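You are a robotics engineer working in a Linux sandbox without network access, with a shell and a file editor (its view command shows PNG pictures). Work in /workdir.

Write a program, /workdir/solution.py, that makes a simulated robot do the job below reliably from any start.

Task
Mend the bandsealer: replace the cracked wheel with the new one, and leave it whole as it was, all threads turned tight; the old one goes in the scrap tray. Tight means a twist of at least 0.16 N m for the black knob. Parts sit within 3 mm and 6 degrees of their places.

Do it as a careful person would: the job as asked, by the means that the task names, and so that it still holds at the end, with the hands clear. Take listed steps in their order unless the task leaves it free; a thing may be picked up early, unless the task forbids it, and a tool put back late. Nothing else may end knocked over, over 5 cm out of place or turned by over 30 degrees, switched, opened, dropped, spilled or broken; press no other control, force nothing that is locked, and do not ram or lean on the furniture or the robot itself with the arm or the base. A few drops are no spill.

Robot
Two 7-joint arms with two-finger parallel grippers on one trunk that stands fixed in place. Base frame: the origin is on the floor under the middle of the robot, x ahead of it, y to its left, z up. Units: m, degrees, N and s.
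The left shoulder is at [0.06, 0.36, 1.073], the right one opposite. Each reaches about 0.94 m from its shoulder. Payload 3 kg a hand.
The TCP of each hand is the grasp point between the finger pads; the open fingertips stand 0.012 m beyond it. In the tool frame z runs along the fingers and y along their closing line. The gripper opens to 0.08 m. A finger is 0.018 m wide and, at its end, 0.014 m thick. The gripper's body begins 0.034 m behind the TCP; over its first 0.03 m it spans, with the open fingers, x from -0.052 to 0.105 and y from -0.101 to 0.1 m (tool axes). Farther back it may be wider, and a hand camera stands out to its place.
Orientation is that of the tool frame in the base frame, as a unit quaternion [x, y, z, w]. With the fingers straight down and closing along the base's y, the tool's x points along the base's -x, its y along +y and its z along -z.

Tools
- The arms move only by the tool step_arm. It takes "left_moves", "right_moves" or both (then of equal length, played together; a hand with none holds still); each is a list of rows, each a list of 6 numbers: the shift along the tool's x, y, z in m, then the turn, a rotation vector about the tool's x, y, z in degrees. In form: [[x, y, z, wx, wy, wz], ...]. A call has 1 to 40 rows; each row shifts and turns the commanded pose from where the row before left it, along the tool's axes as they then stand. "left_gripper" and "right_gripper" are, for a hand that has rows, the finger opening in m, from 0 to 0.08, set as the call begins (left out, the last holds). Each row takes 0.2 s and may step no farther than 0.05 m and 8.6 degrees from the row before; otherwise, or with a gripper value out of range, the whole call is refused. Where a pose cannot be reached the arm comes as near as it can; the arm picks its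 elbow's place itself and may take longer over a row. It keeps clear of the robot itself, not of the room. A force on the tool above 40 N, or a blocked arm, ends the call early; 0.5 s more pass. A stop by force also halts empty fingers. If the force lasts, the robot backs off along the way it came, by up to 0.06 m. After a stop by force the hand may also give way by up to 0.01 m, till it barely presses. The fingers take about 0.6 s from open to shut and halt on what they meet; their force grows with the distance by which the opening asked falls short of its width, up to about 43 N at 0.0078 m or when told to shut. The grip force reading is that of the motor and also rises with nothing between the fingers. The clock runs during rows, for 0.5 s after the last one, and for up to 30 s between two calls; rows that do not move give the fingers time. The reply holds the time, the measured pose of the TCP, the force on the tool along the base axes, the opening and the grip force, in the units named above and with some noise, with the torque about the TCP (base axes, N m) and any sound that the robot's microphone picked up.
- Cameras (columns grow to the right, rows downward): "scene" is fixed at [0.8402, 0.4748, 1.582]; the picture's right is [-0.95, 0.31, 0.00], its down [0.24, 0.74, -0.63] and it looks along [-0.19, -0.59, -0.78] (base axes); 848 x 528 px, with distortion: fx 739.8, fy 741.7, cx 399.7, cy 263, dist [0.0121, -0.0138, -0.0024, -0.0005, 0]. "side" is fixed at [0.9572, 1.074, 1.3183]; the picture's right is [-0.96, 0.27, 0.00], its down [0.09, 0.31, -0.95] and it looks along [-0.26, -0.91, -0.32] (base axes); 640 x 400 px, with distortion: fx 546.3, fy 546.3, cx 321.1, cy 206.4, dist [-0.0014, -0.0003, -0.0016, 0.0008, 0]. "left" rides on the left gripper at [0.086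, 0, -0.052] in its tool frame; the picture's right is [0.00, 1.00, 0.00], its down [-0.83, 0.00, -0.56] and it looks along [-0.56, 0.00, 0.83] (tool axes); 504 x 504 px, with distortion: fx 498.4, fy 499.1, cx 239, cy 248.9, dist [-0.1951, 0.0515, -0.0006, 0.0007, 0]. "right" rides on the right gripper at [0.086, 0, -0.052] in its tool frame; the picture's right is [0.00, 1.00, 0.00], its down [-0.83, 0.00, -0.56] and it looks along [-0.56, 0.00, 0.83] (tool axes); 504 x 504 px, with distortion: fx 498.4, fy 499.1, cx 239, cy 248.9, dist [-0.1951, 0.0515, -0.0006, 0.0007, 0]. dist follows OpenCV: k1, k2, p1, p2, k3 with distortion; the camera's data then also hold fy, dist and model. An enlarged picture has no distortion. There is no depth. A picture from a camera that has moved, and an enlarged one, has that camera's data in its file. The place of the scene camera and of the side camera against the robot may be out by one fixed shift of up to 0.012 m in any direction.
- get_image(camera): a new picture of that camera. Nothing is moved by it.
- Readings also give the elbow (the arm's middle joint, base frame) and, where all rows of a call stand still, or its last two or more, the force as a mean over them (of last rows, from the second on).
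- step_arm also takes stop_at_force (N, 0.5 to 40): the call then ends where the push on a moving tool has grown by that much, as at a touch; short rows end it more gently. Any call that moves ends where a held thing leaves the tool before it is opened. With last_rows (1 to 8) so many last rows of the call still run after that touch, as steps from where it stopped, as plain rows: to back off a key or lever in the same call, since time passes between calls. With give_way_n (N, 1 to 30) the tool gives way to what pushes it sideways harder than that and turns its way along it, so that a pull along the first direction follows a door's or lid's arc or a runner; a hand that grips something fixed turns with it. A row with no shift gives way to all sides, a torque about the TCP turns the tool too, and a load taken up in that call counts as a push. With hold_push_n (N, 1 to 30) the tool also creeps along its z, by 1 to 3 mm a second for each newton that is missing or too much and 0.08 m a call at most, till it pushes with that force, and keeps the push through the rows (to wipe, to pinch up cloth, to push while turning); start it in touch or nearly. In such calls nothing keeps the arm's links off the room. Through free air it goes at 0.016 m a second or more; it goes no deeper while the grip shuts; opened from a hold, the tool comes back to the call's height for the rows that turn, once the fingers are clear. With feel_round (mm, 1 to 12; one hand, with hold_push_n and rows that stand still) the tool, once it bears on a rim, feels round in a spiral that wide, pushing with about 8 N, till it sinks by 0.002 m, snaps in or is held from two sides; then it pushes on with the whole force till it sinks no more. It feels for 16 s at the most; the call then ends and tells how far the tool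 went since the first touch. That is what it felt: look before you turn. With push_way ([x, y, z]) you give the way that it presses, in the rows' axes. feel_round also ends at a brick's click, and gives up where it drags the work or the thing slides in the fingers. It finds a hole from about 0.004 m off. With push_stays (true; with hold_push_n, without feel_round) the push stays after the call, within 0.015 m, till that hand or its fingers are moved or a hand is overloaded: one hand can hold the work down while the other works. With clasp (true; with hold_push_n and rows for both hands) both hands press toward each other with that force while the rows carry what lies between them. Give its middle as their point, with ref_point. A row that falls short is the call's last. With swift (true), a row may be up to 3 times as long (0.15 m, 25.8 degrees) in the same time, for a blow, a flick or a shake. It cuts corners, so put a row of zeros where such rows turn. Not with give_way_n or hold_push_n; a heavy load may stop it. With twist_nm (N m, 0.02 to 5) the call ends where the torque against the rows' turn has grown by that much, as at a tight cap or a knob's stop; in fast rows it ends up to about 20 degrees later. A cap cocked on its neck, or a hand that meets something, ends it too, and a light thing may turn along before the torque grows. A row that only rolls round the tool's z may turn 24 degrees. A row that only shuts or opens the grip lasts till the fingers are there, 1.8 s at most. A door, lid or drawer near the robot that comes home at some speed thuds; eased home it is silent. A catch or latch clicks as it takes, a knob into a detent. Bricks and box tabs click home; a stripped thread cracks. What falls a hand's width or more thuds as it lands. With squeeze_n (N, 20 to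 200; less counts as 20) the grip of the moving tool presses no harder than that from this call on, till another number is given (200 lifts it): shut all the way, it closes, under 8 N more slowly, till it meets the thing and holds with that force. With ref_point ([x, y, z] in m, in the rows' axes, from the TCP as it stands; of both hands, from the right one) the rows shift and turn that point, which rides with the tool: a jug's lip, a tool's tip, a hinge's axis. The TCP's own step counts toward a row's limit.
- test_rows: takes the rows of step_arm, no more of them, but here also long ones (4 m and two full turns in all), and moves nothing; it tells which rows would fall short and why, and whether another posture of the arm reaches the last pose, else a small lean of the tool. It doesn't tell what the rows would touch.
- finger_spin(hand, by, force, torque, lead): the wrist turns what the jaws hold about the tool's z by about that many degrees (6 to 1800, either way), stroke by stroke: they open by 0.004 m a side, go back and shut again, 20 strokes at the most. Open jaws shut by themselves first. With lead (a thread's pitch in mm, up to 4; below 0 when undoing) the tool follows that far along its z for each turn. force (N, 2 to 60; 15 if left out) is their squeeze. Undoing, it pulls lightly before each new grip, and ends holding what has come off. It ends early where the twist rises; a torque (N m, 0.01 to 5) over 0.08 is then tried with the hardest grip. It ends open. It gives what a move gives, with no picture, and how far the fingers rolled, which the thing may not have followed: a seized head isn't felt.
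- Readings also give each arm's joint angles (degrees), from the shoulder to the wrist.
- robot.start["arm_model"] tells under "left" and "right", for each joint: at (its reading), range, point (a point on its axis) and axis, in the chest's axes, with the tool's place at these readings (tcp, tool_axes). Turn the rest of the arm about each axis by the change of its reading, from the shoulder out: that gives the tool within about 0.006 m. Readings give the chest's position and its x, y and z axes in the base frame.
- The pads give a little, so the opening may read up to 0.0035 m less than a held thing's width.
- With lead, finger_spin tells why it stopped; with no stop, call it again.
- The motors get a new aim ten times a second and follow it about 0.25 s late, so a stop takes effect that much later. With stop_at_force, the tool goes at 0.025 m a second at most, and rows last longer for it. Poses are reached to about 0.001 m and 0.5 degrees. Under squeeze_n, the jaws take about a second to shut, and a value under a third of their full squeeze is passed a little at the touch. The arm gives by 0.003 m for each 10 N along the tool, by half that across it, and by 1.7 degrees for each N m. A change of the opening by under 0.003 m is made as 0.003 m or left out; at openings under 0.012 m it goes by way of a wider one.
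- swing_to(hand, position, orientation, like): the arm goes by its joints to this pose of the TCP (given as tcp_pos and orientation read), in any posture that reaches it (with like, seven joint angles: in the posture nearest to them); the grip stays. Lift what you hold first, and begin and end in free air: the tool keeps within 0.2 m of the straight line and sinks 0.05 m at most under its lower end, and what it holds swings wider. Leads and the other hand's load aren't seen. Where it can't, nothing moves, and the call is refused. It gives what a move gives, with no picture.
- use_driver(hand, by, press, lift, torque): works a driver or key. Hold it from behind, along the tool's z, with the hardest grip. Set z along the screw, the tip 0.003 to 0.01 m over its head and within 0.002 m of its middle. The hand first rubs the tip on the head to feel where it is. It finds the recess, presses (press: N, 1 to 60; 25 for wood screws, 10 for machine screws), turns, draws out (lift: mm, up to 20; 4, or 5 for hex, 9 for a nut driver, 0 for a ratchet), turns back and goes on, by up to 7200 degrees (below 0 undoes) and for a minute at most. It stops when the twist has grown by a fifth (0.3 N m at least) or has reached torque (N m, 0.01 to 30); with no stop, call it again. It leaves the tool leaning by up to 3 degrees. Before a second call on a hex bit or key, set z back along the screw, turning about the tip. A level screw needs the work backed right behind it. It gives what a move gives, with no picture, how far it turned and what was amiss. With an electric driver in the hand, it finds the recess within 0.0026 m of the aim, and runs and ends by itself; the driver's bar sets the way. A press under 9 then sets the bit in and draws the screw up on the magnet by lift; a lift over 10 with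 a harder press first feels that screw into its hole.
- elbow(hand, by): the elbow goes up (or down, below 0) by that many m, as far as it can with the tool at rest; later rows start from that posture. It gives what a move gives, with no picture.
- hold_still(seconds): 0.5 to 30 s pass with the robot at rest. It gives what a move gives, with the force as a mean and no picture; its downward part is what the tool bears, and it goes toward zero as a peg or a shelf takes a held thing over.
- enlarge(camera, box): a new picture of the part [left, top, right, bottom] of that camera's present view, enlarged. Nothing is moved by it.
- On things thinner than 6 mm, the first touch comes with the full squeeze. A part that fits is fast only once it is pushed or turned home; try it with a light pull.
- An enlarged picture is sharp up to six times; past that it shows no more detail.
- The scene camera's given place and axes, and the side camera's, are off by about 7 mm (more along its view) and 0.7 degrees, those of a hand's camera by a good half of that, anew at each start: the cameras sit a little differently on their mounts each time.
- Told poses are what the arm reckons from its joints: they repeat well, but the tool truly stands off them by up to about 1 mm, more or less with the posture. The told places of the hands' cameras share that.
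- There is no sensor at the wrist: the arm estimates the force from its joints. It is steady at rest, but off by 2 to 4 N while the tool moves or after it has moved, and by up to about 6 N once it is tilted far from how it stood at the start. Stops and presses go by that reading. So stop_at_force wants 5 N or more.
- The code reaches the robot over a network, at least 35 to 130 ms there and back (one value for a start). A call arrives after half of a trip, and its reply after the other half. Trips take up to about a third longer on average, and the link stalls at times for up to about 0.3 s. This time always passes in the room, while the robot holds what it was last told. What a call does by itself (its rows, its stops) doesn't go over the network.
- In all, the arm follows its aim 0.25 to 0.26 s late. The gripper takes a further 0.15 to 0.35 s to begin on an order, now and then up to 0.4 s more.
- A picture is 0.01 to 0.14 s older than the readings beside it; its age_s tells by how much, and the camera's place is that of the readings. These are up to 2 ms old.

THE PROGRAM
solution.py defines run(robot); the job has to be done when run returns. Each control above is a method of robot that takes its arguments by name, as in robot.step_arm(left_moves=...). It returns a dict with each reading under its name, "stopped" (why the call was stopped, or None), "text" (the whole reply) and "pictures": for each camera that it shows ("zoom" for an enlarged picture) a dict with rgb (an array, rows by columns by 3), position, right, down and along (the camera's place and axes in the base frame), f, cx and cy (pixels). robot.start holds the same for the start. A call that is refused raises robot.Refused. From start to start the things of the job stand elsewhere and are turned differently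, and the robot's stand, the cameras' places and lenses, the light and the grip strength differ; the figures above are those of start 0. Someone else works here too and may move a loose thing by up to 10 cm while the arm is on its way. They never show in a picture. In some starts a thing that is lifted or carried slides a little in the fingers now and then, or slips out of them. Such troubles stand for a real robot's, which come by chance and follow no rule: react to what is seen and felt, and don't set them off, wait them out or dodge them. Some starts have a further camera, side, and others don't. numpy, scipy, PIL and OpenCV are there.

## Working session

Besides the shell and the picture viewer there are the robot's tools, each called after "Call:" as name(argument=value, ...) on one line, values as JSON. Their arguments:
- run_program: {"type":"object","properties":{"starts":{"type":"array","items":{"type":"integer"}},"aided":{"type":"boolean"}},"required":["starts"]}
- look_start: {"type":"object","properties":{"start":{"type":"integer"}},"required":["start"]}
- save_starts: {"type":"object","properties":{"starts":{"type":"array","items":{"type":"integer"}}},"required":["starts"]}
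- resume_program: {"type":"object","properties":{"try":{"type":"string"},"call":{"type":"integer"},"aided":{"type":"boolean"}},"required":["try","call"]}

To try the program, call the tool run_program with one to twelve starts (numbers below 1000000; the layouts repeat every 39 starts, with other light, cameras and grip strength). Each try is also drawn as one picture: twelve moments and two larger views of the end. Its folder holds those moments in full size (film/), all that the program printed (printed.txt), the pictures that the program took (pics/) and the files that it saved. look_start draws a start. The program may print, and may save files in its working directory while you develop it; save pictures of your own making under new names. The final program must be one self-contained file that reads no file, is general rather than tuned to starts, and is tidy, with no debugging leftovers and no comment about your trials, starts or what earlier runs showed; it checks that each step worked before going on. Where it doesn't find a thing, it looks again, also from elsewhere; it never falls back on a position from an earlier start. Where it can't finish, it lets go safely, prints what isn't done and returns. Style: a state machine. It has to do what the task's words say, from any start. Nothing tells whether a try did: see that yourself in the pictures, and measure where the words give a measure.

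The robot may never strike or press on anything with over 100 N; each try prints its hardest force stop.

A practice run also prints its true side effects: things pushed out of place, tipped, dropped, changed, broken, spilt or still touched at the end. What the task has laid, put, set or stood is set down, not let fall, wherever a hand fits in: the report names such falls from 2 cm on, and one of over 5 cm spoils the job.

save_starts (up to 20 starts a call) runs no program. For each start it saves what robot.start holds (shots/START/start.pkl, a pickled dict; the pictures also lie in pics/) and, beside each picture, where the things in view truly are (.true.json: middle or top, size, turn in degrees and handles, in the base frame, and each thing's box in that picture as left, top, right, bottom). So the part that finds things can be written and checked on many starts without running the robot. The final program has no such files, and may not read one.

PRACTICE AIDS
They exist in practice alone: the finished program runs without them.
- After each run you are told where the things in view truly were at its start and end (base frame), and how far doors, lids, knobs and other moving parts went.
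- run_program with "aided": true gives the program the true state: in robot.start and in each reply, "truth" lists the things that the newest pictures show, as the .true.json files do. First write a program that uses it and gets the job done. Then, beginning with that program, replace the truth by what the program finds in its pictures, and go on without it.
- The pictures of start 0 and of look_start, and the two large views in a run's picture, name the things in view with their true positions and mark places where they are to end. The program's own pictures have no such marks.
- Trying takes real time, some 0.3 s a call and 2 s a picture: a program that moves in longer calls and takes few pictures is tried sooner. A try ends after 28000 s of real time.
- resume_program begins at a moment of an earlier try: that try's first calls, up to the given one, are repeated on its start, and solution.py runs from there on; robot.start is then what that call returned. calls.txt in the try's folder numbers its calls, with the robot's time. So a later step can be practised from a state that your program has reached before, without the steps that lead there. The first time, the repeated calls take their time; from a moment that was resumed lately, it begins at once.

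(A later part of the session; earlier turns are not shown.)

```bash
cd /workdir && cat src/g_job.py
```

```text
# ---------------------------------------------------------------------------------------- the job

class State(Enum):
    SURVEY = "look over the bench"
    UNSCREW = "unscrew the knob"
    PARK_KNOB = "put the knob aside"
    PULL_OLD = "pull the cracked wheel off"
    SCRAP_OLD = "put the cracked wheel in the scrap tray"
    FIT_NEW = "put the new wheel on the shaft"
    START_KNOB = "start the knob on its thread"
    TIGHTEN = "turn the knob tight"
    CHECK = "check the work"
    RECOVER = "draw back and free the hand"
    GIVE_UP = "let go safely"
    END = "end"


STEPS = list(State)[:list(State).index(State.RECOVER)]


class Job(Worker):
    """Each state is the method of the same name, which gives the next state or raises a Setback."""

    def __init__(self, robot):
        super().__init__(robot)
        self.state = self.step = State.SURVEY  # step: the one of the STEPS that is being worked on
        self.visits = Counter()
        self.shaft = None  # the pose of a seated wheel, as the fitter's camera saw the cracked one
        self.seat = None  # the height of the tight knob, as it saw that

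    def run(self):
        while self.state is not State.END:
            if self.state in STEPS:
                self.step = self.state
                self.visits[self.step] += 1
                if self.visits[self.step] > TRIES:
                    self.state = State.GIVE_UP
            try:
                self.state = getattr(self, self.state.name.lower())()
            except (Setback, self.robot.Refused) as setback:
                print(f"Could not {self.state.value}: {setback}.")
                self.state = {State.RECOVER: self.step, State.GIVE_UP: State.END}.get(self.state, State.RECOVER)

    def survey(self):
        """Find all that the job needs before anything is taken apart."""
        for self.hand in self.hands:
            self.park()
        self.find_sealer()
        self.fitter = self.handiest(self.sealer[:3, 3])
        self.old.pose, self.knob.pose = self.sealer, raised(self.sealer, KNOB_H)
        self.use(self.fitter)
        self.scan(self.overlook(apply(self.sealer, [0, 0.12, DECK_Z])))
        self.find(self.new)
        self.scan(self.find_tray())
        self.travel(self.over_shaft(0.11))
        found, share = fit_outline(self.hand.view(), self.sealer, sealer_outline, [0.005] * 3 + [0.3, 0.3, 2],
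                                   (0.004, 0.002, 0.001, 0.0005, 0.0005))
        if share < 0.55 or not self.hand.calibrated:
            raise Setback("the sealer could not be measured")
        self.sealer = levelled(found)
        self.old.pose, self.knob.pose = self.sealer, raised(self.sealer, KNOB_H)
        return State.UNSCREW

    def unscrew(self):
        if self.on_shaft(self.find(self.knob)):
            self.look_at_knob()
            self.seat = self.seat or self.knob.pose[2, 3]
            self.take_knob_off()
        return State.PARK_KNOB

    def park_knob(self):
        if not self.hand.part and self.on_shaft(self.find(self.knob)):
            return State.UNSCREW
        berth = Berth([self.sealer @ pose(KNOB_REST + KNOB_H * UP)])
        self.take(self.knob, berth)
        self.put(self.carry(berth, 0.04))
        if apart(self.find(self.knob), berth.places[0])[0] > 0.012:
            raise Setback("it does not stand where it was put")
        return State.PULL_OLD

    def pull_old(self):
        if self.shaft is None:
            self.reach_for(self.old, self.tray_berth())
            self.shaft = self.old.pose
            self.lift(self.old)
        return State.SCRAP_OLD

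    def scrap_old(self):
        if self.hand.part or not self.in_tray(self.find(self.old)):
            self.take(self.old, self.tray_berth())
            self.put(self.carry_to_tray())
        if not self.in_tray(self.find(self.old)):
            raise Setback("it lies outside the tray")
        return State.FIT_NEW

    def fit_new(self):
        if not self.seated(self.find(self.new)):
            berth = Berth([self.shaft], 90, lean=22)
            self.take(self.new, berth)
            self.slip_over(self.carry(berth, WHEEL_H + STUD_TOP + 0.012), WHEEL_H)
            self.release()
        if not self.seated(self.find(self.new)):
            raise Setback("it does not sit on its seat")
        return State.START_KNOB

    def start_knob(self):
        if self.hand.part or not self.on_shaft(self.find(self.knob)):
            berth = Berth([raised(self.shaft, KNOB_H + THREAD_LENGTH)], lean=4)
            self.take(self.knob, berth)
            self.slip_over(self.carry(berth, 0.02), STUD_TOP - THREAD_LENGTH)
            self.knob.pose, self.hand.part = levelled(self.hand.tool @ self.hand.held), None
            self.spin(360, torque=TIGHT)
        return State.TIGHTEN

    def tighten(self):
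        if not self.on_shaft(self.find(self.knob)):
            return State.START_KNOB
        self.look_at_knob()
        for _ in range(7):
            before = self.knob.pose[2, 3]
            self.reach_knob()
            tight = "torque asked" in self.spin(720, torque=TIGHT)
            self.look_at_knob()
            seated = self.knob.pose[2, 3] < self.seat + 0.0015
            if tight and seated:
                return State.CHECK
            if not seated and (tight or self.knob.pose[2, 3] > before - 0.0008):
                print("The knob has not taken its thread; it is started anew.")
                self.take_knob_off()
                return State.START_KNOB
        raise Setback("it does not come tight")

    def check(self):
        """The wheel and the knob were measured on the shaft; the scrap is looked at once more."""
        self.refine(self.old, self.find_tray())
        if not self.in_tray(self.find(self.old)):
            return State.SCRAP_OLD
        self.park()
        print("The new wheel is on, the knob is tight, and the cracked wheel lies in the scrap tray.")
        return State.END

    def recover(self):
        hand = self.hand
        if not hand.part:
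            hand.open(min(hand.opening + 0.004, 0.08))
        if hand.tool[2, 3] < self.bench + LOW:
            hand.move(raised(hand.tool, 0.04), 0.005, PULL)
        if hand.part:
            self.gauge()
            self.map_room()
            self.put(self.carry(Berth(self.rests(hand.part)), 0.04))
        return self.step

    def give_up(self):
        print("Not done: " + "; ".join(step.value for step in STEPS[STEPS.index(self.step):]) + ".")
        if self.hand.part:
            self.hand.move(raised(self.hand.tool, self.bench - self.hand.tool[2, 3]), 0.004, TOUCH)
            self.release()
        self.park()
        return State.END

    # The knob on its stud.

    def look_at_knob(self):
        """Measure the knob from just above it."""
        self.use(self.fitter)
        self.hand.open(2 * KNOB_R + TAKE_PLAY)
        self.travel(self.over_shaft(self.knob.pose[2, 3] - self.sealer[2, 3] + 0.035))
        self.refine(self.knob)
        if self.knob.pose is None or not self.on_shaft(self.knob.pose):
            raise Setback("the knob is not on its stud")

    def reach_knob(self):
        self.hand.go(pose(self.knob.pose[:3, 3] - self.knob.depth * UP, self.over_shaft(0)[:3, :3]), 0.005, TOUCH)

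    def take_knob_off(self):
        for _ in range(6):
            self.reach_knob()
            self.spin(-720)
            if self.hand.opening < 2 * KNOB_R + 0.003:
                self.lift(self.knob)
                return
            self.look_at_knob()
        raise Setback("the knob does not come off its thread")

    def spin(self, by, **options):
        """Turn the knob along its thread. Gives the reason why that ended early, if it did."""
        hand, before = self.hand, self.hand.tool
        reply = hand.call("finger_spin", hand=hand.name, by=by, force=25, lead=np.sign(by) * THREAD_PITCH, **options)
        self.knob.pose = pose(hand.tool[:3, 3] - before[:3, 3]) @ self.knob.pose
        return reply["stopped"] or ""

    # The wheels' places.

    def seated(self, place):
        return apart(place, self.shaft)[0] < 0.003

    def in_tray(self, place):
        x, y, z = apply(inverse(self.tray), self.old.middle(place))
        return (np.abs([x, y]) < TRAY_HALF - WHEEL_H / 2).all() and z < TRAY_H + 0.005

    def tray_berth(self):
        spots = ((0, 0), (0, 0.012), (0, -0.012), (0.008, 0), (-0.008, 0))
        return Berth([self.tray @ pose([x, y, TRAY_WALL + WHEEL_H]) for x, y in spots])

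    def carry_to_tray(self):
        """Bring the held wheel over the tray, following the tray if it has been moved."""
        for _ in range(4):
            goal, expected = self.carry(self.tray_berth(), 0.1), self.tray
            seen = spot_tray(self.hand.view(), Plan(expected[:2, 3], 0.2), self.bench)
            if seen:
                self.tray = seen[0][1]
            else:
                self.find_tray()
            if seen and apart(self.tray, expected)[0] < 0.008 and abs(wrap(yaw_of(inverse(expected) @ self.tray), 180)) < 10:
                return goal
        raise Setback("the tray does not stay in one place")


def run(robot):
    Job(robot).run()
```

```bash
cd /workdir && cat src/c_fit.py
```

```text
# ----------------------------------------------------------------------------------- outline fits
# An outline is a list of edges (points, towards, image): the image rises across the edge in the
# direction "towards". All are given in the frame of the thing that they belong to.

def circle(radius, z, count=48):
    angles = np.linspace(0, 2 * np.pi, count, endpoint=False)
    return np.stack([radius * np.cos(angles), radius * np.sin(angles), np.full(count, float(z))], 1)


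def side_on(eye):
    """Whether an eye, given in a part's frame, is too low to make out its face."""
    return abs(unit(eye)[2]) < 0.15


def line(a, b, towards, image, count=10):
    return np.linspace(a, b, count), np.tile(np.asarray(towards, float), (count, 1)), image


def rim(radius, z, image, sign=1, count=48):
    return circle(radius, z, count), sign * circle(1.0, 0, count), image


def arc(radius, z, image, eye, near, side, sign=1, count=48, chamfer=0.0):
    """The half of a cylinder's upper (side 1) or lower (side -1) rim that is near the eye, or the other half."""
    points, outward = circle(radius, z, count), circle(1.0, 0, count)
    facing, elevation = ((eye - points) * outward).sum(1), abs(eye[2] - z)
    points -= chamfer * np.where((abs(facing) > elevation)[:, None], outward, side * UP)
    facing *= 1 if near else -1
    order = np.roll(np.arange(count), -facing.argmin())
    order = order[facing[order] > 0]
    return points[order], sign * (outward[order] * (not side_on(eye)) + 0.2 * side * UP), image


def drum(radius, top, foot, image, eye, **style):
    """The two arcs that bound a cylinder as the eye sees it."""
    return [arc(radius, top, image, eye, eye[2] < top, 1, **style),
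            arc(radius, foot, image, eye, eye[2] > foot, -1, **style)]


def flanks(section, top, foot, image, eye):
    """The two lines that bound a prism's sides as the eye sees it."""
    sights = section - eye
    bearings = np.arctan2(np.cross(-eye, sights)[:, 2], sights[:, :2] @ -eye[:2])
    corners = section[[bearings.argmin(), bearings.argmax()]]
    count = int(10 * np.hypot(*unit(eye)[:2]) ** 2)
    return [line(corner + top * UP, corner + foot * UP, unit(corner), image, count) for corner in corners]


def tyre_outline(view, eye):
    top, foot = -HUB_H, HUB_H - WHEEL_H
    return (drum(WHEEL_R, top, foot, view.colourless, eye, chamfer=TYRE_CHAMFER)
            + flanks(circle(WHEEL_R, 0), top - TYRE_CHAMFER, foot + TYRE_CHAMFER, view.colourless, eye))


def wheel_outline(view, eye):
    edges = tyre_outline(view, eye)
    if not side_on(eye):
        edges += drum(HUB_R, -0.0002, -HUB_H, view.colourless, eye, sign=-1)
        for quarter in range(4):
            out, along = turn("z", 90 * quarter)[:, :2].T
            edges.append(line(HOLE_HALF * (out - 0.75 * along), HOLE_HALF * (out + 0.75 * along), out, view.light))
    return edges


def knob_outline(view, eye):
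    def lobed(points):
        angle = np.arctan2(points[:, 1], points[:, 0])
        return points * (1 - KNOB_LOBE / KNOB_R * np.outer(1 - np.cos(8 * angle), [1, 1, 0]))

    top, foot = -KNOB_CHAMFER, KNOB_CHAMFER - KNOB_H
    arcs = drum(KNOB_R, 0, -KNOB_H, view.shade, eye, count=96, chamfer=KNOB_CHAMFER)
    edges = flanks(lobed(circle(KNOB_R, 0, 96)), top, foot, view.shade, eye)
    if not side_on(eye):
        arcs.append(arc(KNOB_R, top, view.shade, eye, True, 0, sign=-1, count=96))
        edges.append(rim(BORE_R, 0, view.shade))
    return edges + [(lobed(points), towards, image) for points, towards, image in arcs]


def sealer_outline(view, eye):
    """The tyre of the wheel on the shaft, and the tops of the drive wheel and the pulleys."""
    discs = [(DRIVE_WHEEL, rim(DRIVE_WHEEL_R, 0, view.light, sign=-1))]
    discs += [(middle, rim(PULLEY_R, 0, view.colourless, sign=-1, count=24)) for middle in PULLEYS]
    return tyre_outline(view, eye) + [(points + middle, towards, image) for middle, (points, towards, image) in discs]


def finger_outline(view, eye):
    """The edges of the dark finger pads, in the frame of the camera on its nominal mount."""
    half, top, tip, thick, edges = 0.0086, -0.00613, 0.00948, 0.0094, []
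    for side in (-1, 1):
        near, far, outer = (side * (view.opening / 2 + y) for y in (0.0025, thick - 0.002, thick))
        edges += [line([half, outer, top + 0.002], [half, outer, tip - 0.003], [0, side, 0], view.light),
                  line([half, near, top], [half, far, top], [-1, 0, 0], view.light),
                  line([half - 0.0005, near, tip], [half - 0.0005, far, tip], [1, 0, 1], view.light)]
    return [(apply(inverse(CAMERA_MOUNT), points), towards @ CAMERA_MOUNT[:3, :3], image)
            for points, towards, image in edges]


def projected(view, frame, outline):
    """For each edge of an outline: its points, their pixels, the normals there, and its image."""
    local = inverse(view.camera) @ frame
    for points, towards, image in outline(view, inverse(local)[:3, 3]):
        if len(points) >= 3:
            uv = view.pixels(apply(local, points))
            tangent = np.gradient(uv, axis=0)
            normal = tangent[:, ::-1] * [1, -1] / (np.linalg.norm(tangent, axis=1, keepdims=True) + 1e-9)
            normal *= np.sign(((view.pixels(apply(local, points + 1e-4 * towards)) - uv) * normal).sum(1))[:, None]
            yield points, uv, normal, image


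def sweep(view, frame, outline, radius):
    """Slide an outline of about this radius over the picture, nearer and farther too.

    Gives the best contrast across its edges, and the pose where that is found.
    """
    local = apply(inverse(view.camera), frame[:3, 3])
    scale, middle = view.focal[0] / max(local[2], 0.05), view.pixels(local)
    step = max(0.001 * scale, 1.5)
    across = np.arange(-7, 8) * step
    zooms = 1 + np.arange(-3, 4) * min(0.7 * step / (radius * scale), 0.012 / max(local[2], 0.05))
    trials = np.stack(np.meshgrid(across, across, zooms), -1).reshape(-1, 1, 3)
    total, count = 0, 0
    for _, uv, normal, image in projected(view, frame, outline):
        centres = middle + trials[..., :2] + (uv - middle) * trials[..., 2:]
        outer, inner = (view.sample(image, centres + side * 0.8 * step * normal, np.nan) for side in (1, -1))
        total, count = total + np.nansum(np.clip((outer - inner) / 0.15, -1, 1), 1), count + len(uv)
    *shift, zoom = trials[np.argmax(total), 0]
    sight = view.sights(np.add(middle, shift))
    moved = unit(sight) * np.linalg.norm(local) / zoom - local
    return np.max(total) / count, pose(view.camera[:3, :3] @ moved) @ frame


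def find_edges(view, frame, outline, reach, masked):
    """Search across each edge of an outline; gives model points, pixels found, edge normals and the count tried."""
    steps = np.arange(-reach, reach + 0.01, 0.25)
    found, tried, total = [], 0, 0
    for points, uv, normal, image in projected(view, frame, outline):
        across = uv[:, None] + steps[:, None] * normal[:, None]
        profile = map_coordinates(image, [across[..., 1], across[..., 0]], order=1, mode="nearest")
        slope = gaussian_filter1d(profile, 3 + reach / 4, axis=1, order=1, mode="nearest") / 0.25
        peak = (slope * (1 - 0.5 * (steps / reach) ** 2)).argmax(1)
        inner, row = np.clip(peak, 1, len(steps) - 2), np.arange(len(uv))
        before, at, after = slope[row, inner - 1], slope[row, inner], slope[row, inner + 1]
        offset = steps[inner] + np.clip((before - after) / np.minimum(before - 2 * at + after, -1e-9), -4, 4) / 8
        seen = (uv > 3).all(1) & (uv < view.size - 4).all(1)
        if masked:
            seen[seen] = view.clear[uv[seen, 1].astype(int), uv[seen, 0].astype(int)]
        good = seen & (peak == inner) & (at > 0.008)
        tried, total = tried + seen.sum(), total + len(seen)
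        found.append((points[good], (uv + offset[:, None] * normal)[good], normal[good]))
    return (*(np.concatenate(column) for column in zip(*found)), max(tried, 0.45 * total))


def fit_outline(view, guess, outline, slack, reaches=(0.0012, 0.0007, 0.0005), masked=True):
    """Refine a pose by its outline. slack: how far each of the six coordinates is free to stray.

    Gives the pose and the share of the visible outline that was found where the pose puts it.
    """
    x, slack, to_camera = np.zeros(6), np.asarray(slack, float), inverse(view.camera)
    scale = view.focal[0] / max(apart(view.camera, guess)[0], 0.11)
    for reach in np.clip(scale * np.array(reaches), 2.5, 16):
        points, pixels, normals, tried = find_edges(view, nudge(guess, x * slack), outline, reach, masked)
        if len(points) < 20:
            return guess, 0.0

        def misses(x):
            return ((view.pixels(apply(to_camera @ nudge(guess, x * slack), points)) - pixels) * normals).sum(1)

        def residuals(x):
            return np.append(np.arcsinh(misses(x) / (0.15 * reach)), x)

        x = least_squares(residuals, x, loss="soft_l1", f_scale=1.0, max_nfev=15).x
    return nudge(guess, x * slack), float((abs(misses(x)) < 1.0).sum() / tried)


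def measure_mount(view):
    """The hand camera's true place on the tool, from where it sees the fingers; None if unclear."""
    points, towards, _ = zip(*finger_outline(view, None))
    points, towards = np.concatenate(points), np.concatenate(towards)
    across, deep = np.arange(-0.010, 0.0101, 0.001), np.arange(-0.02, 0.0201, 0.001)
    shifts = np.stack(np.meshgrid(across, across, deep), -1).reshape(-1, 1, 3)
    shade = cv2.GaussianBlur(view.shade, (0, 0), 1.5)
    outer, inner = (view.sample(shade, view.pixels(points + shifts + step * towards), np.nan) for step in (0.001, -0.001))
    guess = view.camera @ pose(shifts[np.nansum(np.clip(outer - inner, -0.5, 0.5), 1).argmax(), 0])
    slack, reaches = [0.003] * 3 + [0.01, 0.01, 0.3], (0.002, 0.001, 0.0005, 0.0005)
    seen, share = fit_outline(view, guess, finger_outline, slack, reaches, masked=False)
    return CAMERA_MOUNT @ inverse(seen) @ view.camera if share > 0.8 else None


@dataclass(eq=False)
class Part:
    """A loose part, alike on both faces: what it looks like, how it is gripped, and where it was last seen."""
    name: str
    colour: str
    face_outline: Callable  # its outline for an eye above its middle
    radius: float
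    height: float
    symmetry: int  # it looks the same when turned by this angle
    keyed: bool  # whether it matters how it is turned
    depth: float  # the TCP grips it this far under its top
    pose: np.ndarray = None  # None while its place is not known
    last: np.ndarray = None  # where to look for it first

    @property
    def foot(self):
        """Points spread over its underside."""
        return np.vstack([circle(self.radius * share, -self.height, 24) for share in (0.2, 0.6, 1)])

    @property
    def rims(self):
        return np.vstack([circle(self.radius - 0.0005, z, 24) for z in (0, -self.height)])

    @property
    def flip(self):
        return pose(-self.height * UP, turn("x", 180))

    def middle(self, place):
        return apply(place, -self.height / 2 * UP)

    def toppled(self, place):
        """Poses with the same middle, in all the ways in which it may lie."""
        return [pose(self.middle(place), rotation) @ pose(self.height / 2 * UP) for rotation in TOPPLES]

    def flat(self, place):
        """The pose into which it settles from a tipped one."""
        return yawed(yaw_of(place), np.append(self.middle(place)[:2], self.underside(place) + self.height))

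    def tipped(self, tools, tip):
        """Tool poses that set it down on its rim, tipped by an angle, in place of flat."""
        rise = self.radius * abs(np.sin(np.radians(tip))) + (self.height - self.depth) * (np.cos(np.radians(tip)) - 1)
        return raised(tools @ pose(np.zeros(3), turn("y", tip)), rise)

    def stayed(self, before, after):
        change = inverse(before) @ after
        distance, angle = apart(np.eye(4), change)
        return distance < 0.004 and (angle if self.keyed else tilt_of(change)) < 8

    def note(self, place):
        self.pose = place if tilt_of(place) > LEVEL else levelled(place)

    def lose(self, near):
        self.pose, self.last = None, near[:3, 3]

    def outline(self, view, eye):
        if eye[2] > -self.height / 2:
            return self.face_outline(view, eye)
        return [(apply(self.flip, points), towards @ self.flip[:3, :3], image)
                for points, towards, image in self.face_outline(view, apply(self.flip, eye))]

    def underside(self, place):
        """The height of its lowest point."""
        return apply(place, self.rims)[:, 2].min()

    def likeness(self, view, place):
        """How well its colour fills its silhouette at a pose, and ends there: 1 at best."""
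        inside = np.zeros(view.clear.shape, np.uint8)
        cv2.fillConvexPoly(inside, cv2.convexHull(np.rint(view.project(apply(place, self.rims))).astype(np.int32)), 1)
        width = 0.25 * self.radius * view.focal[0] / apart(view.camera, place)[0]
        disc = cv2.getStructuringElement(cv2.MORPH_ELLIPSE, (2 * round(width) + 1,) * 2)
        bands = ((inside > cv2.erode(inside, disc)) & view.clear, (cv2.dilate(inside, disc) > inside) & view.clear)
        tint = -view.shade if self.colour == "dark" else view.colours[self.colour]
        filled, spilt = (tint[band].mean() if band.any() else np.nan for band in bands)
        return np.nan_to_num(np.clip((filled - spilt) / 0.7, 0, 1))

    def measure(self, view, guess, others=(), tilt=0.3):
        """Its pose near a guess or near any of some other poses, and a rating of that: 1 at best."""
        def likeliest(starts, count):
            swept = [sweep(view, start, self.outline, self.radius) for start in starts]
            return [place for _, place in sorted(swept, key=lambda item: -item[0])[:count]]

        def fit(start):
            place, share = fit_outline(view, start, self.outline, [0.003] * 3 + [tilt, tilt, self.symmetry / 6])
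            return place, share * self.likeness(view, place)

        tilt = 5.0 if len(others) or tilt_of(guess) > LEVEL else tilt
        places = likeliest([guess, *others], 2 + len(others) // 10) if len(others) else [guess]
        turns = [yawed(self.symmetry * quarter / 4) for quarter in range(4)]
        fits = [fit(guess)] + [fit(start) for place in places for start in likeliest([place @ t for t in turns], 2)]
        found, rating = fit(max(fits, key=lambda item: item[1] * (1.1 if item is fits[0] else 1))[0])
        if found[:3, 2] @ guess[:3, 2] < 0:
            found = found @ self.flip
        turned, face_seen = yaw_of(inverse(guess) @ found), not side_on(apply(inverse(found), view.camera[:3, 3]))
        return found @ yawed(wrap(turned, self.symmetry) * face_seen - turned), rating
```

```bash
cd /workdir && cat src/d_hand.py src/e_room.py src/z_debug.py src/z_fault.py
```

```text
# ------------------------------------------------------------------------------------------ hands

class Setback(Exception):
    """A step did not work out; the job recovers and tries again."""


class Hand:
    """One arm with its gripper and camera. Both hands share one dict of the latest readings."""

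    def __init__(self, robot, name, readings):
        self.robot, self.name, self.readings = robot, name, readings
        model = readings["arm_model"][name]
        self.shoulder = np.add(readings["chest position"], model["point"][0])
        self.roll_sense, self.roll_middle = np.sign(model["axis"][6][2]), np.mean(model["range"][6])
        self.mount, self.calibrated = CAMERA_MOUNT, False
        self.part, self.held = None, None  # what it holds, and that part's pose in the tool frame
        self.misses = []  # poses that it failed to reach

    @property
    def tool(self):
        rotation = Rotation.from_quat(self.readings[self.name + "_orientation"]).as_matrix()
        return pose(self.readings[self.name + "_tcp_pos"], rotation)

    @property
    def opening(self):
        return self.readings[self.name + "_opening"]

    @property
    def skin(self):
        """Points on the hand and on what it holds, in the tool frame."""
        skin = hand_skin(self.opening)
        return np.vstack([skin, apply(self.held, self.part.foot), apply(self.held, self.part.rims)]) if self.part else skin

    def call(self, control, **arguments):
        reply = getattr(self.robot, control)(**arguments)
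        self.readings.update(reply)
        return reply

    def azimuth(self, tools):
        offset = tools[..., :2, 3] - self.shoulder[:2]
        return np.degrees(np.arctan2(offset[..., 1], offset[..., 0]))

    def roll(self, tools):
        """About how far the last joint would stand from the middle of its range."""
        return wrap(yaw_of(tools) - self.azimuth(tools) - self.roll_sense * self.roll_middle)

    def turn_between(self, start, goal):
        """The change of yaw from a pose like the present one to a goal, the way that the wrist can."""
        short = wrap(yaw_of(goal) - yaw_of(start))
        rolled = self.roll_sense * (self.readings[self.name + "_joint angles"][6] - self.roll_middle)
        wanted = self.roll(goal) - rolled + wrap(self.azimuth(goal) - self.azimuth(start))
        return np.where(abs(short) < 5, short, wanted + wrap(short - wanted))

    def wrist(self, tools):
        along = tools[..., :3, 2]
        flange = tools[..., :3, 3] - WRIST_BACK * along
        outward = flange - self.shoulder
        return flange - WRIST_ASIDE * unit(outward - along * (outward * along).sum(-1, keepdims=True))

    def stretch(self, tools):
        return np.linalg.norm(self.wrist(tools) - self.shoulder, axis=-1)

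    def strain(self, tools):
        """The cost of poses for the arm: 0 well within its reach, infinite beyond it."""
        stretch, roll = self.stretch(tools), abs(self.roll(tools))
        cost = (np.maximum(abs(stretch - 0.47) - 0.18, 0) / 0.04) ** 2 + (roll / 125) ** 6
        for miss in self.misses:
            near = np.linalg.norm(tools[..., :3, 3] - miss[:3, 3], axis=-1) < 0.1
            cost += 10 * (near & (np.linalg.norm(tools[..., :3, :3] - miss[:3, :3], axis=(-2, -1)) < 0.5))
        return np.where((stretch > 0.235) & (stretch < 0.714) & (roll < 155), cost, np.inf)

    def path(self, start, goal, step):
        """Poses along the straight way from start to goal, drawn in where that would be out of reach."""
        yaw, change = yaw_of(start), float(self.turn_between(start, goal))
        leans = Rotation.from_matrix([turn("z", -yaw) @ start[:3, :3], turn("z", -yaw - change) @ goal[:3, :3]])
        angle = abs(change) + np.degrees((leans[0].inv() * leans[1]).magnitude())
        shares = np.linspace(0, 1, 2 + int(max(apart(start, goal)[0] / step, angle / 8)))
        poses = np.array([pose((1 - s) * start[:3, 3] + s * goal[:3, 3], turn("z", yaw + s * change) @ lean)
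                          for s, lean in zip(shares, Slerp([0, 1], leans)(shares).as_matrix())])
        stretch = self.stretch(poses)
        excess = np.maximum(stretch - max(stretch[0], stretch[-1], 0.7), 0)
        poses[:, :3, 3] += excess[:, None] * unit(self.shoulder - self.wrist(poses))
        return poses

    def step(self, rows, **options):
        """Play some rows. Tells whether they ran to their end."""
        stopped = self.call("step_arm", **{self.name + "_moves": rows}, **options)["stopped"]
        self.check_grip()
        return not stopped

    def move(self, goal, step=0.03, guard=None):
        """Go straight to a pose; with guard (N), stop at a touch. Tells whether the way was free."""
        poses = self.path(self.tool, goal, step)
        steps = inverse(poses[:-1]) @ poses[1:]
        turns = Rotation.from_matrix(steps[:, :3, :3]).as_rotvec(degrees=True)
        rows, options = np.hstack([steps[:, :3, 3], turns]).tolist() + [STILL], {"stop_at_force": guard} if guard else {}
        return all(self.step(rows[first:first + 40], **options) for first in range(0, len(rows), 40))

    def go(self, goal, step=0.03, guard=None):
        """A move that has to arrive."""
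        if self.move(goal, step, guard) and apart(self.tool, goal)[0] > 0.002:
            self.move(goal, 0.005, TOUCH)
        distance, angle = apart(self.tool, goal)
        if distance > 0.004 or angle > 3:
            self.misses.append(goal)
            raise Setback(f"the {self.name} hand stopped {distance * 1000:.0f} mm short")

    def settle(self, goal, within):
        """Take up the sideways error that the joints' friction leaves of a move."""
        for _ in range(4):
            level = raised(goal, self.tool[2, 3] - goal[2, 3])
            distance, angle = apart(self.tool, level)
            if distance < within and angle < 0.7:
                break
            self.move(level, 0.003, TOUCH)

    def grip(self, opening):
        self.call("step_arm", **{self.name + "_moves": [STILL], self.name + "_gripper": opening}, squeeze_n=SQUEEZE)

    def open(self, opening):
        if abs(self.opening - opening) > 0.003:
            self.grip(opening)

    def check_grip(self):
        if self.part and self.opening < 2 * self.part.radius - 0.008:
            part, self.part = self.part, None
            part.lose(self.tool)
            raise Setback(f"the {part.name} slipped out of the fingers")

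    def view(self):
        picture, tool = self.call("get_image", camera=self.name)["pictures"][self.name], self.tool
        if not self.calibrated and not self.part:
            mount = measure_mount(View(picture, tool @ CAMERA_MOUNT, tool, self.opening))
            if mount is not None:
                self.mount, self.calibrated = mount, True
        return View(picture, tool @ self.mount, tool, self.opening)


# -------------------------------------------------------------------------------------- clearance

def box_skin(box, spacing):
    """Points spread over the faces of a box (x from, x to, y from, y to, z from, z to)."""
    low, high = np.reshape(box, (3, 2)).T
    axes = [np.linspace(a, b, 2 + int((b - a) / spacing)) for a, b in zip(low, high)]
    points = np.stack(np.meshgrid(*axes), -1).reshape(-1, 3)
    return points[((points == low) | (points == high)).any(1)]


def beside_deck(x, y):
    """How far places in the sealer's frame lie outside its deck."""
    return np.maximum.reduce([DECK_BOX[0] - x, x - DECK_BOX[1], DECK_BOX[2] - y, y - DECK_BOX[3]])


def hand_skin(opening):
    finger = np.array([[x, opening / 2 + share * np.interp(z, *FINGER_TAPER), z]
                       for x in (-0.01, 0, 0.01) for share in (0, 0.5, 1) for z in np.linspace(-0.034, 0.012, 8)])
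    return np.vstack([finger, finger * [1, -1, 1], *(box_skin(box, 0.013) for box in HAND_BOXES)])


class Room:
    """Heights of all that stands on the bench, on a grid in the sealer's frame."""
    CELL, HALF, LEVELS = 0.002, 0.55, 190

    def __init__(self):
        self.points = np.zeros((0, 3))  # what stereo has shown, in the base frame
        self.grid = Plan((0, 0), self.HALF, self.CELL).at(0.0)
        self.to_sealer = self.heights = self.distance = None

    def cells(self, points):
        """Grid indices (level, row, column) of points in the sealer's frame."""
        index = np.rint((points - [-self.HALF, -self.HALF, BENCH_Z]) / self.CELL).astype(int)
        return tuple(np.moveaxis(np.clip(index, 0, [len(self.grid) - 1] * 2 + [self.LEVELS - 1]), -1, 0)[::-1])

    def strange_things(self):
        """Heights of what stereo has shown beside the sealer, taller than any loose part."""
        x, y, z = (points := apply(self.to_sealer, self.points)).T
        points = points[(beside_deck(x, y) > 0.025) & (z > BENCH_Z + 0.048) & (np.maximum(abs(x), abs(y)) < self.HALF)]
        heights = np.full(self.grid.shape[:2], BENCH_Z, np.float32)
        np.maximum.at(heights, self.cells(points)[1:], points[:, 2] + 0.006)
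        heights = cv2.morphologyEx(heights, cv2.MORPH_CLOSE, np.ones((21, 21)))
        return cv2.dilate(heights, cv2.getStructuringElement(cv2.MORPH_ELLIPSE, (5, 5)))

    def update(self, sealer, tray, parts):
        """Work out the distance to the nearest thing. Height over a thing counts threefold."""
        self.to_sealer = inverse(sealer)
        heights, x, y = self.strange_things(), self.grid[..., 0], self.grid[..., 1]
        solids = [((x >= x0) & (x <= x1) & (y >= y0) & (y <= y1), top) for x0, x1, y0, y1, top in SEALER_BOXES]
        posts = list(SEALER_POSTS)
        for part in parts:
            middle, rims = (apply(self.to_sealer, p) for p in (part.middle(part.pose), apply(part.pose, part.rims)))
            posts.append((np.append(middle[:2], rims[:, 2].max()), np.linalg.norm((rims - middle)[:, :2], axis=1).max()))
        solids += [(np.hypot(x - top[0], y - top[1]) <= radius, top[2]) for top, radius in posts]
        if tray is not None:
            outside = (abs(apply(inverse(tray) @ sealer, self.grid)[..., :2]) - TRAY_HALF).max(2)
            solids.append(((outside < 0.002) & (outside > -TRAY_WALL - 0.001), BENCH_Z + TRAY_H))
        for mask, top in solids:
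            heights[mask] = np.maximum(heights[mask], top)
        if np.array_equal(heights, self.heights):
            return
        self.heights, self.distance, below = heights, np.zeros((self.LEVELS, *heights.shape), np.uint8), 0
        for level in range(1, self.LEVELS):
            free = (heights < BENCH_Z + level * self.CELL).astype(np.uint8)
            below = np.minimum(cv2.distanceTransform(free, cv2.DIST_L2, 5), below + 3)
            self.distance[level] = np.minimum(below * self.CELL * 1000, 255)

    def gap(self, points):
        return self.distance[self.cells(apply(self.to_sealer, points))] / 1000

    def hidden(self, cameras, point, radius):
        """The share of a ring round a point that each camera cannot see."""
        ends = point + circle(radius, 0.006, 6)
        sights = np.linspace(cameras[..., None, :3, 3], ends, 50)
        return (self.gap(sights).min(0) == 0).mean(-1)

    def clearance(self, hand, tools, skin):
        """For a list of tool poses, the least gap of the skin's points, the wrist and the forearm."""
        points = skin @ tools[:, :3, :3].transpose(0, 2, 1) + tools[:, None, :3, 3]
        wrist, along = hand.wrist(tools), tools[:, :3, 2]
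        inward = unit(hand.shoulder - wrist)
        arm = [tools[:, :3, 3] - back * along for back in (0.15, 0.21)] + [wrist + up * inward for up in (0.06, 0.12)]
        arm += [wrist + aside * unit(np.cross(along, inward)) for aside in (-0.04, 0, 0.04)]
        return np.minimum(self.gap(points).min(1), self.gap(np.array(arm) - 2 / 3 * ARM_R * UP).min(0) - ARM_R)

    def cost(self, hand, tools, skin):
        """The cost of tool poses at which a part is taken or left, with the way in and out."""
        shape, tools = tools.shape[:-2], tools.reshape(-1, 4, 4)
        lifted = tools.copy()
        lifted[:, 2, 3] = np.maximum(tools[:, 2, 3], 0.05 - self.to_sealer[2, 3])
        cost = np.max([hand.strain(poses) for poses in (tools, backed(tools), lifted)], 0)
        cost = np.where(abs(tools[:, 2, 1]) < 0.15, cost + (lean_of(tools) / 30) ** 2, np.inf)
        gap = np.where(np.isfinite(cost), 0.02, 0)
        for back in (0, 0.015, 0.035, HOVER):
            free = gap > 0
            gap[free] = np.minimum(gap[free], self.clearance(hand, backed(tools[free], back), skin))
        return np.where(gap > 0, cost + ((0.02 - gap) / 0.008) ** 2 + 10 * (gap < 0.003), np.inf).reshape(shape)


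# ---- development layer
import pickle, sys, time as _t
_LOG = open("log.txt", "w"); _SH = []; _TR = {}; _N = [0]; _J = []
def _six(m): return np.r_[m[:3, 3] * 1000, Rotation.from_matrix(m[:3, :3]).as_rotvec(degrees=True)].round(1).tolist()
def _log(*a): print(*a, file=_LOG, flush=True)
class _Spy:
    def __init__(s, r): s._r = r; s.start = r.start; s.Refused = r.Refused
    def __getattr__(s, n):
        f = getattr(s._r, n)
        def g(**k):
            r = f(**k); _N[0] += 1
            for t in r.get("truth") or []: _TR[t["name"]] = t
            h = k.get("hand") or ("left" if "left_moves" in k else "right")
            if n in ("get_image", "enlarge"): _log(_N[0], n, k.get("camera"))
            elif n == "test_rows": _log(_N[0], n, r["text"][:200])
            else:
                extra = [l for l in r["text"].split("\n") if not l.startswith(("left_", "right_", "chest", "time", "left joints", "right joints", "stops so", "stopped"))]
                T = pose(r[h + "_tcp_pos"], Rotation.from_quat(r[h + "_orientation"]).as_matrix())
                _log(_N[0], n[:4], h[0], len(k.get(h + "_moves", [])), *[f"{a[-7:]}={b}" for a, b in k.items() if "moves" not in a and a != "hand"], "t", r["time"], r[h + "_tcp_pos"],
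                     "yaw %.1f lean %.1f" % (yaw_of(T), 180 - tilt_of(T)), "F", r[h + "_ft_force"], "Mz", r[h + "_moment"][2], "w", r[h + "_opening"], "q7", r[h + "_joint angles"][-1], (r["stopped"] or "")[:360], extra or "")
            return r
        return g
def _wrapm(cls, name, post):
    f = getattr(cls, name)
    def g(self, *a, **k):
        r = f(self, *a, **k); post(self, r, *a, **k); return r
    setattr(cls, name, g)
_TN = {"knob": "black knob"}
def _pm(part, r, view, guess, *a, **k):
    t = _TR.get(_TN.get(part.name, part.name)); e = ""
    if t:
        e = "err %s yaw %.1f truetilt %s" % (((part.middle(r[0]) - t["centre"]) * 1000).round(1).tolist(), wrap(yaw_of(r[0]) - t["yaw"] - (22.5 if part.name == "knob" else 0), part.symmetry), t["tilt"])
    _log("   measure", part.name, "share %.2f" % r[1], "d %.2f" % apart(view.camera, r[0])[0], "moved", _six(inverse(guess) @ r[0]), "tilt %.1f" % tilt_of(r[0]), e)
_wrapm(Part, "measure", _pm)
def _pv(h, v):
    _SH.append(dict(n=_N[0], hand=h.name, held=h.held if h.part else None, pic=h.readings["pictures"][h.name], tool=v.tool, opening=v.opening, mount=h.mount, truth=dict(_TR), state=_J[0].state.name))
_wrapm(Hand, "view", _pv)
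def _pp(w, r, part, berth):
    h, tool, rest = r; loc = inverse(part.pose) @ tool
    _log("   plan", part.name, h.name, "yaw(sealer) %.0f lean %.0f" % (yaw_of(inverse(w.sealer) @ tool), np.degrees(np.arctan2(-tool[2, 0], -tool[2, 2]))), "off", (loc[:3, 3] * 1000).round().tolist(),
         "gap %.0f" % (1000 * w.room.clearance(h, tool[None], hand_skin(2 * part.radius + TAKE_PLAY))[0]), "strain %.1f" % h.strain(tool), rest and apply(inverse(w.sealer), rest.places[0][:3, 3]).round(3).tolist())
_wrapm(Worker, "plan", _pp)
_fo = fit_outline
def fit_outline(view, guess, outline, *a, **k):
    r = _fo(view, guess, outline, *a, **k)
    if outline in (sealer_outline, finger_outline): _log("   fit", outline.__name__, "share %.2f" % r[1], "moved", _six(inverse(guess) @ r[0]), "at", _six(r[0]))
    return r
_st = spot_tray
def spot_tray(*a, **k):
    R = _st(*a, **k); t = _TR.get("scrap tray"); r = R[0] if R else (0, None)
    _log("   tray %.2f" % r[0], r[1] is not None and (r[1][:2, 3].round(3), round(float(yaw_of(r[1])))), t and (t["centre"], t["yaw"] % 180))
    return R
for _s in State:
    if hasattr(Job, _s.name.lower()):
        def _mk(name):
            f = getattr(Job, name)
            def g(self):
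                _log("==", name, "cpu %.0f" % _t.process_time())
                try: return f(self)
                except Setback as e: _log("!! setback", e); raise
            setattr(Job, name, g)
        _mk(_s.name.lower())
def run(robot):
    job = Job(_Spy(robot)); _J.append(job)
    try: job.run()
    finally:
        print(dict((k.name, v) for k, v in job.visits.items() if v != 1), job.state.name)
        pickle.dump(dict(shots=_SH, points=job.room.points, sealer=job.sealer, tray=job.tray), open("dump.pkl", "wb"))

# ---- fault injection
import zlib
_F = dict(n=0)
_step0 = Hand.step
def _step(self, rows, **options):
    if "rng" not in _F:
        _F["rng"] = np.random.default_rng(zlib.crc32(np.asarray(self.robot.start["pictures"]["scene"]["rgb"]).tobytes()) + _SEED)
    rng = _F["rng"]
    if self.part and not options and _F["n"] < 1 and rng.random() < _P[self.part.name] and _J[0].state.name != "RECOVER":
        _F["n"] += 1; k = int(rng.integers(1, len(rows) + 1))
        self.call("step_arm", **{self.name + "_moves": rows[:k]})
        if _TOPPLE:
            self.call("step_arm", **{self.name + "_moves": [[0, 0, -0.015, 0, 0, 0]] * 2})
            sgn = 1 if self.stretch(self.tool @ pose([0, 0, 0], turn("y", 50))) < self.stretch(self.tool @ pose([0, 0, 0], turn("y", -50))) else -1
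            T0 = self.tool
            self.call("step_arm", **{self.name + "_moves": [[0, 0, 0, 0, 8 * sgn, 0]] * 7})
        self.call("step_arm", **{self.name + "_moves": [STILL], self.name + "_gripper": self.opening + 0.005})
        self.call("step_arm", **{self.name + "_moves": [STILL] * 3})
        self.call("step_arm", **{self.name + "_moves": [STILL], self.name + "_gripper": 0.0}, squeeze_n=SQUEEZE)
        if _TOPPLE: self.call("step_arm", **{self.name + "_moves": [[0, 0, 0, 0, -8 * sgn, 0]] * 7})
        print("INJECT", self.part.name, "call", _N[0], "at", apply(inverse(_J[0].sealer), self.tool[:3, 3]).round(3).tolist()); _log("INJECT")
        self.check_grip()
        return False
    return _step0(self, rows, **options)
Hand.step = _step
_SEED, _TOPPLE = 0, True
_P = {"knob": 0.3, "cracked wheel": 0.1, "new wheel": 0.2}
```

```bash
cd /workdir && cat src/b_view.py; cat ed.py lg.sh lq.sh
```

```text
# --------------------------------------------------------------------------------------- pictures

class View:
    """A picture with its camera. For a hand camera, tool and opening tell where the fingers are."""

    def __init__(self, picture, camera=None, tool=None, opening=None):
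        axes = np.stack([picture["right"], picture["down"], picture["along"]], 1)
        self.told = pose(picture["position"], axes)
        self.camera = self.told if camera is None else camera
        self.tool, self.opening = tool, opening
        self.rgb = np.asarray(picture["rgb"], np.float32)
        self.size = np.array(self.rgb.shape[1::-1])
        self.focal = np.array([picture["f"], picture.get("fy", picture["f"])])
        self.middle = np.array([picture["cx"], picture["cy"]])
        self.dist = np.array(picture.get("dist", np.zeros(5)), float)

    def pixels(self, local):
        """Pixels of points given in the camera's own frame."""
        depth = np.maximum(local[..., 2], 1e-3)
        x, y = np.clip(local[..., 0] / depth, -2, 2), np.clip(local[..., 1] / depth, -2, 2)
        k1, k2, p1, p2, k3 = self.dist
        r2 = x * x + y * y
        gain = 1 + r2 * (k1 + r2 * (k2 + r2 * k3))
        bent = [x * gain + 2 * p1 * x * y + p2 * (r2 + 2 * x * x), y * gain + p1 * (r2 + 2 * y * y) + 2 * p2 * x * y]
        return np.stack(bent, -1) * self.focal + self.middle

    def project(self, points):
        return self.pixels(apply(inverse(self.camera), points))

    def sights(self, uv):
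        """The lines of sight of pixels in the camera's own frame, at a depth of 1."""
        lens = np.array([[self.focal[0], 0, self.middle[0]], [0, self.focal[1], self.middle[1]], [0, 0, 1]])
        xy = cv2.undistortPoints(uv.reshape(-1, 1, 2), lens, self.dist).reshape(uv.shape)
        return np.concatenate([xy, np.ones_like(xy[..., :1])], -1)

    @staticmethod
    def sample(image, uv, outside=0.0):
        """Values of an image at a 2-D array of pixels."""
        image, uv = np.asarray(image, np.float32), uv.astype(np.float32)
        return cv2.remap(image, uv, None, cv2.INTER_LINEAR, borderValue=outside)

    def read(self, image, points):
        """Values of an image at a 2-D array of points; 0 outside the picture."""
        return self.sample(image, self.project(points))

    @cached_property
    def balanced(self):
        """The picture scaled so that its pale surfaces are a neutral 1."""
        sample = self.rgb[::4, ::4].reshape(-1, 3)
        high = sample.max(1)
        pale = sample[(high - sample.min(1) < 0.3 * high) & (high < 250)]
        if len(pale) < 100:
            return self.rgb / max(high.mean(), 1.0)
        return self.rgb / np.median(pale[pale.max(1) >= np.percentile(pale.max(1), 40)], 0)

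    @cached_property
    def light(self):
        return self.balanced.mean(2)

    @cached_property
    def shade(self):
        return np.log(self.light + 0.05)

    @cached_property
    def colourless(self):
        """Falls with the red, brown or yellow in a pixel, whatever its brightness."""
        red, blue = self.balanced[..., 0], self.balanced[..., 2]
        return (blue - red) / (blue + red + 0.1)

    @cached_property
    def clear(self):
        """Mask of the pixels that the hand's own fingers do not cover."""
        mask = np.ones(self.rgb.shape[:2], np.uint8)
        if self.tool is not None:
            for side in (-1, 1):
                corners = [[x, side * (self.opening / 2 + y), z] for x in (-0.011, 0.011)
                           for y, z in ((-0.001, 0.013), (0.016, 0.013), (-0.001, -0.03), (0.03, -0.02))]
                hull = cv2.convexHull(self.project(apply(self.tool, corners)).astype(np.int32))
                cv2.fillConvexPoly(mask, hull, 0)
        return mask > 0

    @cached_property
    def detail(self):
        """Edges of brightness and of hue at an even contrast, and as a third layer the clear mask."""
        logs = np.log(self.balanced + 0.1)
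        layers = np.dstack([logs.mean(2), 2 * (logs[..., 0] - logs[..., 1])])
        band = cv2.GaussianBlur(layers, (0, 0), 1.2) - cv2.GaussianBlur(layers, (0, 0), 4)
        band /= np.sqrt(cv2.GaussianBlur((band ** 2).sum(2), (0, 0), 4) + 0.005 ** 2)[..., None]
        return np.dstack([band, cv2.erode(self.clear.astype(np.uint8), np.ones((13, 13)))]).astype(np.float32)

    @cached_property
    def colours(self):
        hue, sat, value = cv2.split(cv2.cvtColor(cv2.GaussianBlur(self.balanced, (0, 0), 0.7), cv2.COLOR_RGB2HSV))
        hue = wrap(hue)
        masks = {"red": (hue > -15) & (hue < 14) & (sat > 0.4) & (value > 0.3),
                 "brown": (hue > 14) & (hue < 33) & (sat > 0.28) & (value > 0.2) & (value < 1.0),
                 "yellow": (hue > 36) & (hue < 62) & (sat > 0.38) & (value > 0.3),
                 "pale": (sat < 0.25) & (value > 0.7),
                 "dark": (sat < 0.3) & (value < 0.62) | (value < 0.2)}
        return {name: mask & self.clear for name, mask in masks.items()}


class Plan:
    """A square grid of places around a point, onto which pictures are laid as if seen from above."""

    def __init__(self, middle, half, cell=0.002):
        self.cell = cell
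        steps = np.arange(-half, half + cell / 2, cell)
        self.xy = np.stack(np.meshgrid(middle[0] + steps, middle[1] + steps), -1)

    def at(self, z):
        return np.dstack([self.xy, np.full(self.xy.shape[:2], z)])

    def offsets(self, reach):
        steps = np.arange(-round(reach / self.cell), round(reach / self.cell) + 1) * self.cell
        return np.meshgrid(steps, steps)

    def ring_mean(self, image, inner, outer):
        radius = np.hypot(*self.offsets(outer))
        kernel = ((radius >= inner) & (radius <= outer)).astype(np.float32)
        return cv2.filter2D(image, -1, kernel / kernel.sum(), borderType=cv2.BORDER_CONSTANT)

    def peaks(self, score, z, least, count=4):
        """The best separate places of a score map, as (score, point)."""
        score, found = score.copy(), []
        while len(found) < count and score.max() >= least:
            index = np.unravel_index(score.argmax(), score.shape)
            found.append((float(score[index]), np.append(self.xy[index], z)))
            score[np.linalg.norm(self.xy - self.xy[index], axis=2) < 0.025] = -np.inf
        return found


def spot_sealer(view, plan):
    """Candidates (score, pose) for the sealer: a brown wheel with the drive wheel and heaters by it."""
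    colours, found, z = view.colours, [], USUAL_BENCH - BENCH_Z
    yaws = np.arange(-180, 180, 2.0)
    metal = np.vstack([circle(0.014, 0, 4) + DRIVE_WHEEL, PULLEYS, BARE_DECK])
    brown = plan.ring_mean(view.read(colours["brown"], plan.at(z - 0.006)), 0.017, 0.025)
    for share, point in plan.peaks(brown, z, 0.3):
        frames = [yawed(yaw, point) for yaw in yaws]
        yellow = view.read(colours["yellow"], np.array([apply(f, HEATERS) for f in frames])).mean(1)
        pale = view.read(colours["pale"], np.array([apply(f, metal) for f in frames])).mean(1)
        score = share * gaussian_filter1d(yellow * pale ** 2, 2, mode="wrap")
        found.append((score.max(), frames[score.argmax()]))
    return [item for item in found if item[0] > 0.1]


def spot_tray(view, plan, bench, least=0.6):
    """The best candidate (score, pose) for the tray, if any; what the hand or a wheel hides counts neither way."""
    votes = np.where(view.colours["yellow"], 1.0, -1.0) * (view.clear & ~view.colours["brown"])
    solid = np.minimum(view.read(votes, plan.at(bench + 0.003)), view.read(votes, plan.at(bench + TRAY_H - 0.002)))
    solid = cv2.morphologyEx(solid, cv2.MORPH_CLOSE, (np.hypot(*plan.offsets(WHEEL_R)) <= WHEEL_R).astype(np.uint8))
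    x, y = plan.offsets(0.09)
    found = []
    for yaw in np.arange(0, 180, 3.0):
        c, s = np.cos(np.radians(yaw)), np.sin(np.radians(yaw))
        kernel = ((abs(c * x + s * y) < TRAY_HALF[0]) & (abs(c * y - s * x) < TRAY_HALF[1])).astype(np.float32)
        score = cv2.filter2D(solid, -1, kernel / kernel.sum(), borderType=cv2.BORDER_CONSTANT)
        found += [(value, yawed(yaw, point)) for value, point in plan.peaks(score, bench, least, 1)]
    return sorted(found, key=lambda item: -item[0])[:1]


def stereo_points(views):
    """Points on the edges that several views, taken a few cm apart, agree on (a plane sweep)."""
    first, step = views[0], 0.07
    rays = first.sights(np.dstack(np.meshgrid(*(np.arange(0.0, n, 2) for n in first.size))))
    wanted, nearness = first.detail[::2, ::2], np.arange(0.7, 7.5, step)
    costs = np.zeros((len(nearness), *rays.shape[:2]), np.float32)
    for view in views[1:]:
        offset = inverse(view.told) @ first.told
        turned = rays @ offset[:3, :3].T
        for cost, near in zip(costs, nearness):
            seen = view.sample(view.detail, view.pixels(turned + near * offset[:3, 3]))
            mismatch = np.where(seen[..., 2] > 0.99, ((seen - wanted)[..., :2] ** 2).sum(2), 1)
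            cost += cv2.blur(mismatch, (5, 5)) / (len(views) - 1)
    best = np.clip(costs.argmin(0), 1, len(nearness) - 2)
    before, at, after = (np.take_along_axis(costs, best[None] + i, 0)[0] for i in (-1, 0, 1))
    for aside in range(-3, 4):
        np.put_along_axis(costs, np.clip(best[None] + aside, 0, len(nearness) - 1), np.inf, 0)
    rival = costs.min(0)
    sure = np.where((at < 0.4 * rival) & (rival > 0.25) & (wanted[..., 2] > 0), best, -99).astype(np.int16)
    sure = cv2.filterSpeckles(sure, -99, 25, 1)[0] >= 0
    near = nearness[best] + step * np.clip(0.5 * (before - after) / (before - 2 * at + after + 1e-9), -0.5, 0.5)
    return apply(first.camera, (rays / near[..., None])[sure])
import re
def sub(f,a,b,n=1):
    p='/workdir/src/'+f;s=open(p).read()
    assert a in s,(f,a)
    open(p,'w').write(s.replace(a,b) if n==0 else s.replace(a,b,n))
def fn(f,name,new):
    """replace a def (method or function) by new text"""
    p='/workdir/src/'+f;s=open(p).read()
    m=re.search(r'^( *)def '+name+r'\(',s,re.M);assert m,name
    ind=len(m.group(1));rest=s[m.end():]
    e=re.search(r'\n+(?= {0,%d}[^ \n])'%ind,rest)
    end=m.end()+(e.start() if e else len(rest.rstrip('\n')))
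    new=new.strip('\n')
    if not new: s=s[:m.start()].rstrip('\n')+s[end:]
    else: s=s[:m.start()]+new+s[end:]
    open(p,'w').write(s)
# lg.sh run from-pattern [n] [width]
sed -n "/$2/,\$p" runs/$1/log.txt | grep -v get_image | awk '/measure/{c++; if(c>3) next} !/measure/{c=0} {print}' | head -${3:-60} | sed 's/t_force=8.0/g8/; s/ueeze_n=40.0//; s/truetilt/tt/; s/, / /g; s/ Mz [-0-9.]*//; s/ q7 [-0-9.]*//; s/stopped in row/STOP/; s/the commanded pose.*measured one//; s/the force on the tool changed by as much.*/touch/' | cut -c1-${4:-330}
# lq.sh run from [n]: compact log: only best measures, plans, setbacks
sed -n "/$2/,\$p" runs/$1/log.txt | awk '/get_image/{if(b!="")print n, b; b="";m=-1;n=$1;next} /measure/{s=($3=="share")?$4:$5; if(s>m){m=s;b=$0};next} {if(b!="")print n,b; b=""; m=-1} /plan|==|!!|fing|stopped|reach|leant|gripper=0.0 |INJ/{print}' | head -${3:-60} | sed 's/t_force=8.0/g8/; s/ueeze_n=40.0//; s/truetilt/tt/; s/, / /g; s/ Mz [-0-9.]*//; s/ q7 [-0-9.]*//; s/stopped in row/STOP/; s/the commanded pose.*measured one//; s/the force on the tool changed by as much.*/touch/; s/   measure//; s/ moved \[[^]]*\]//; s/ F \[[^]]*\]//' | cut -c1-${4:-220}
```

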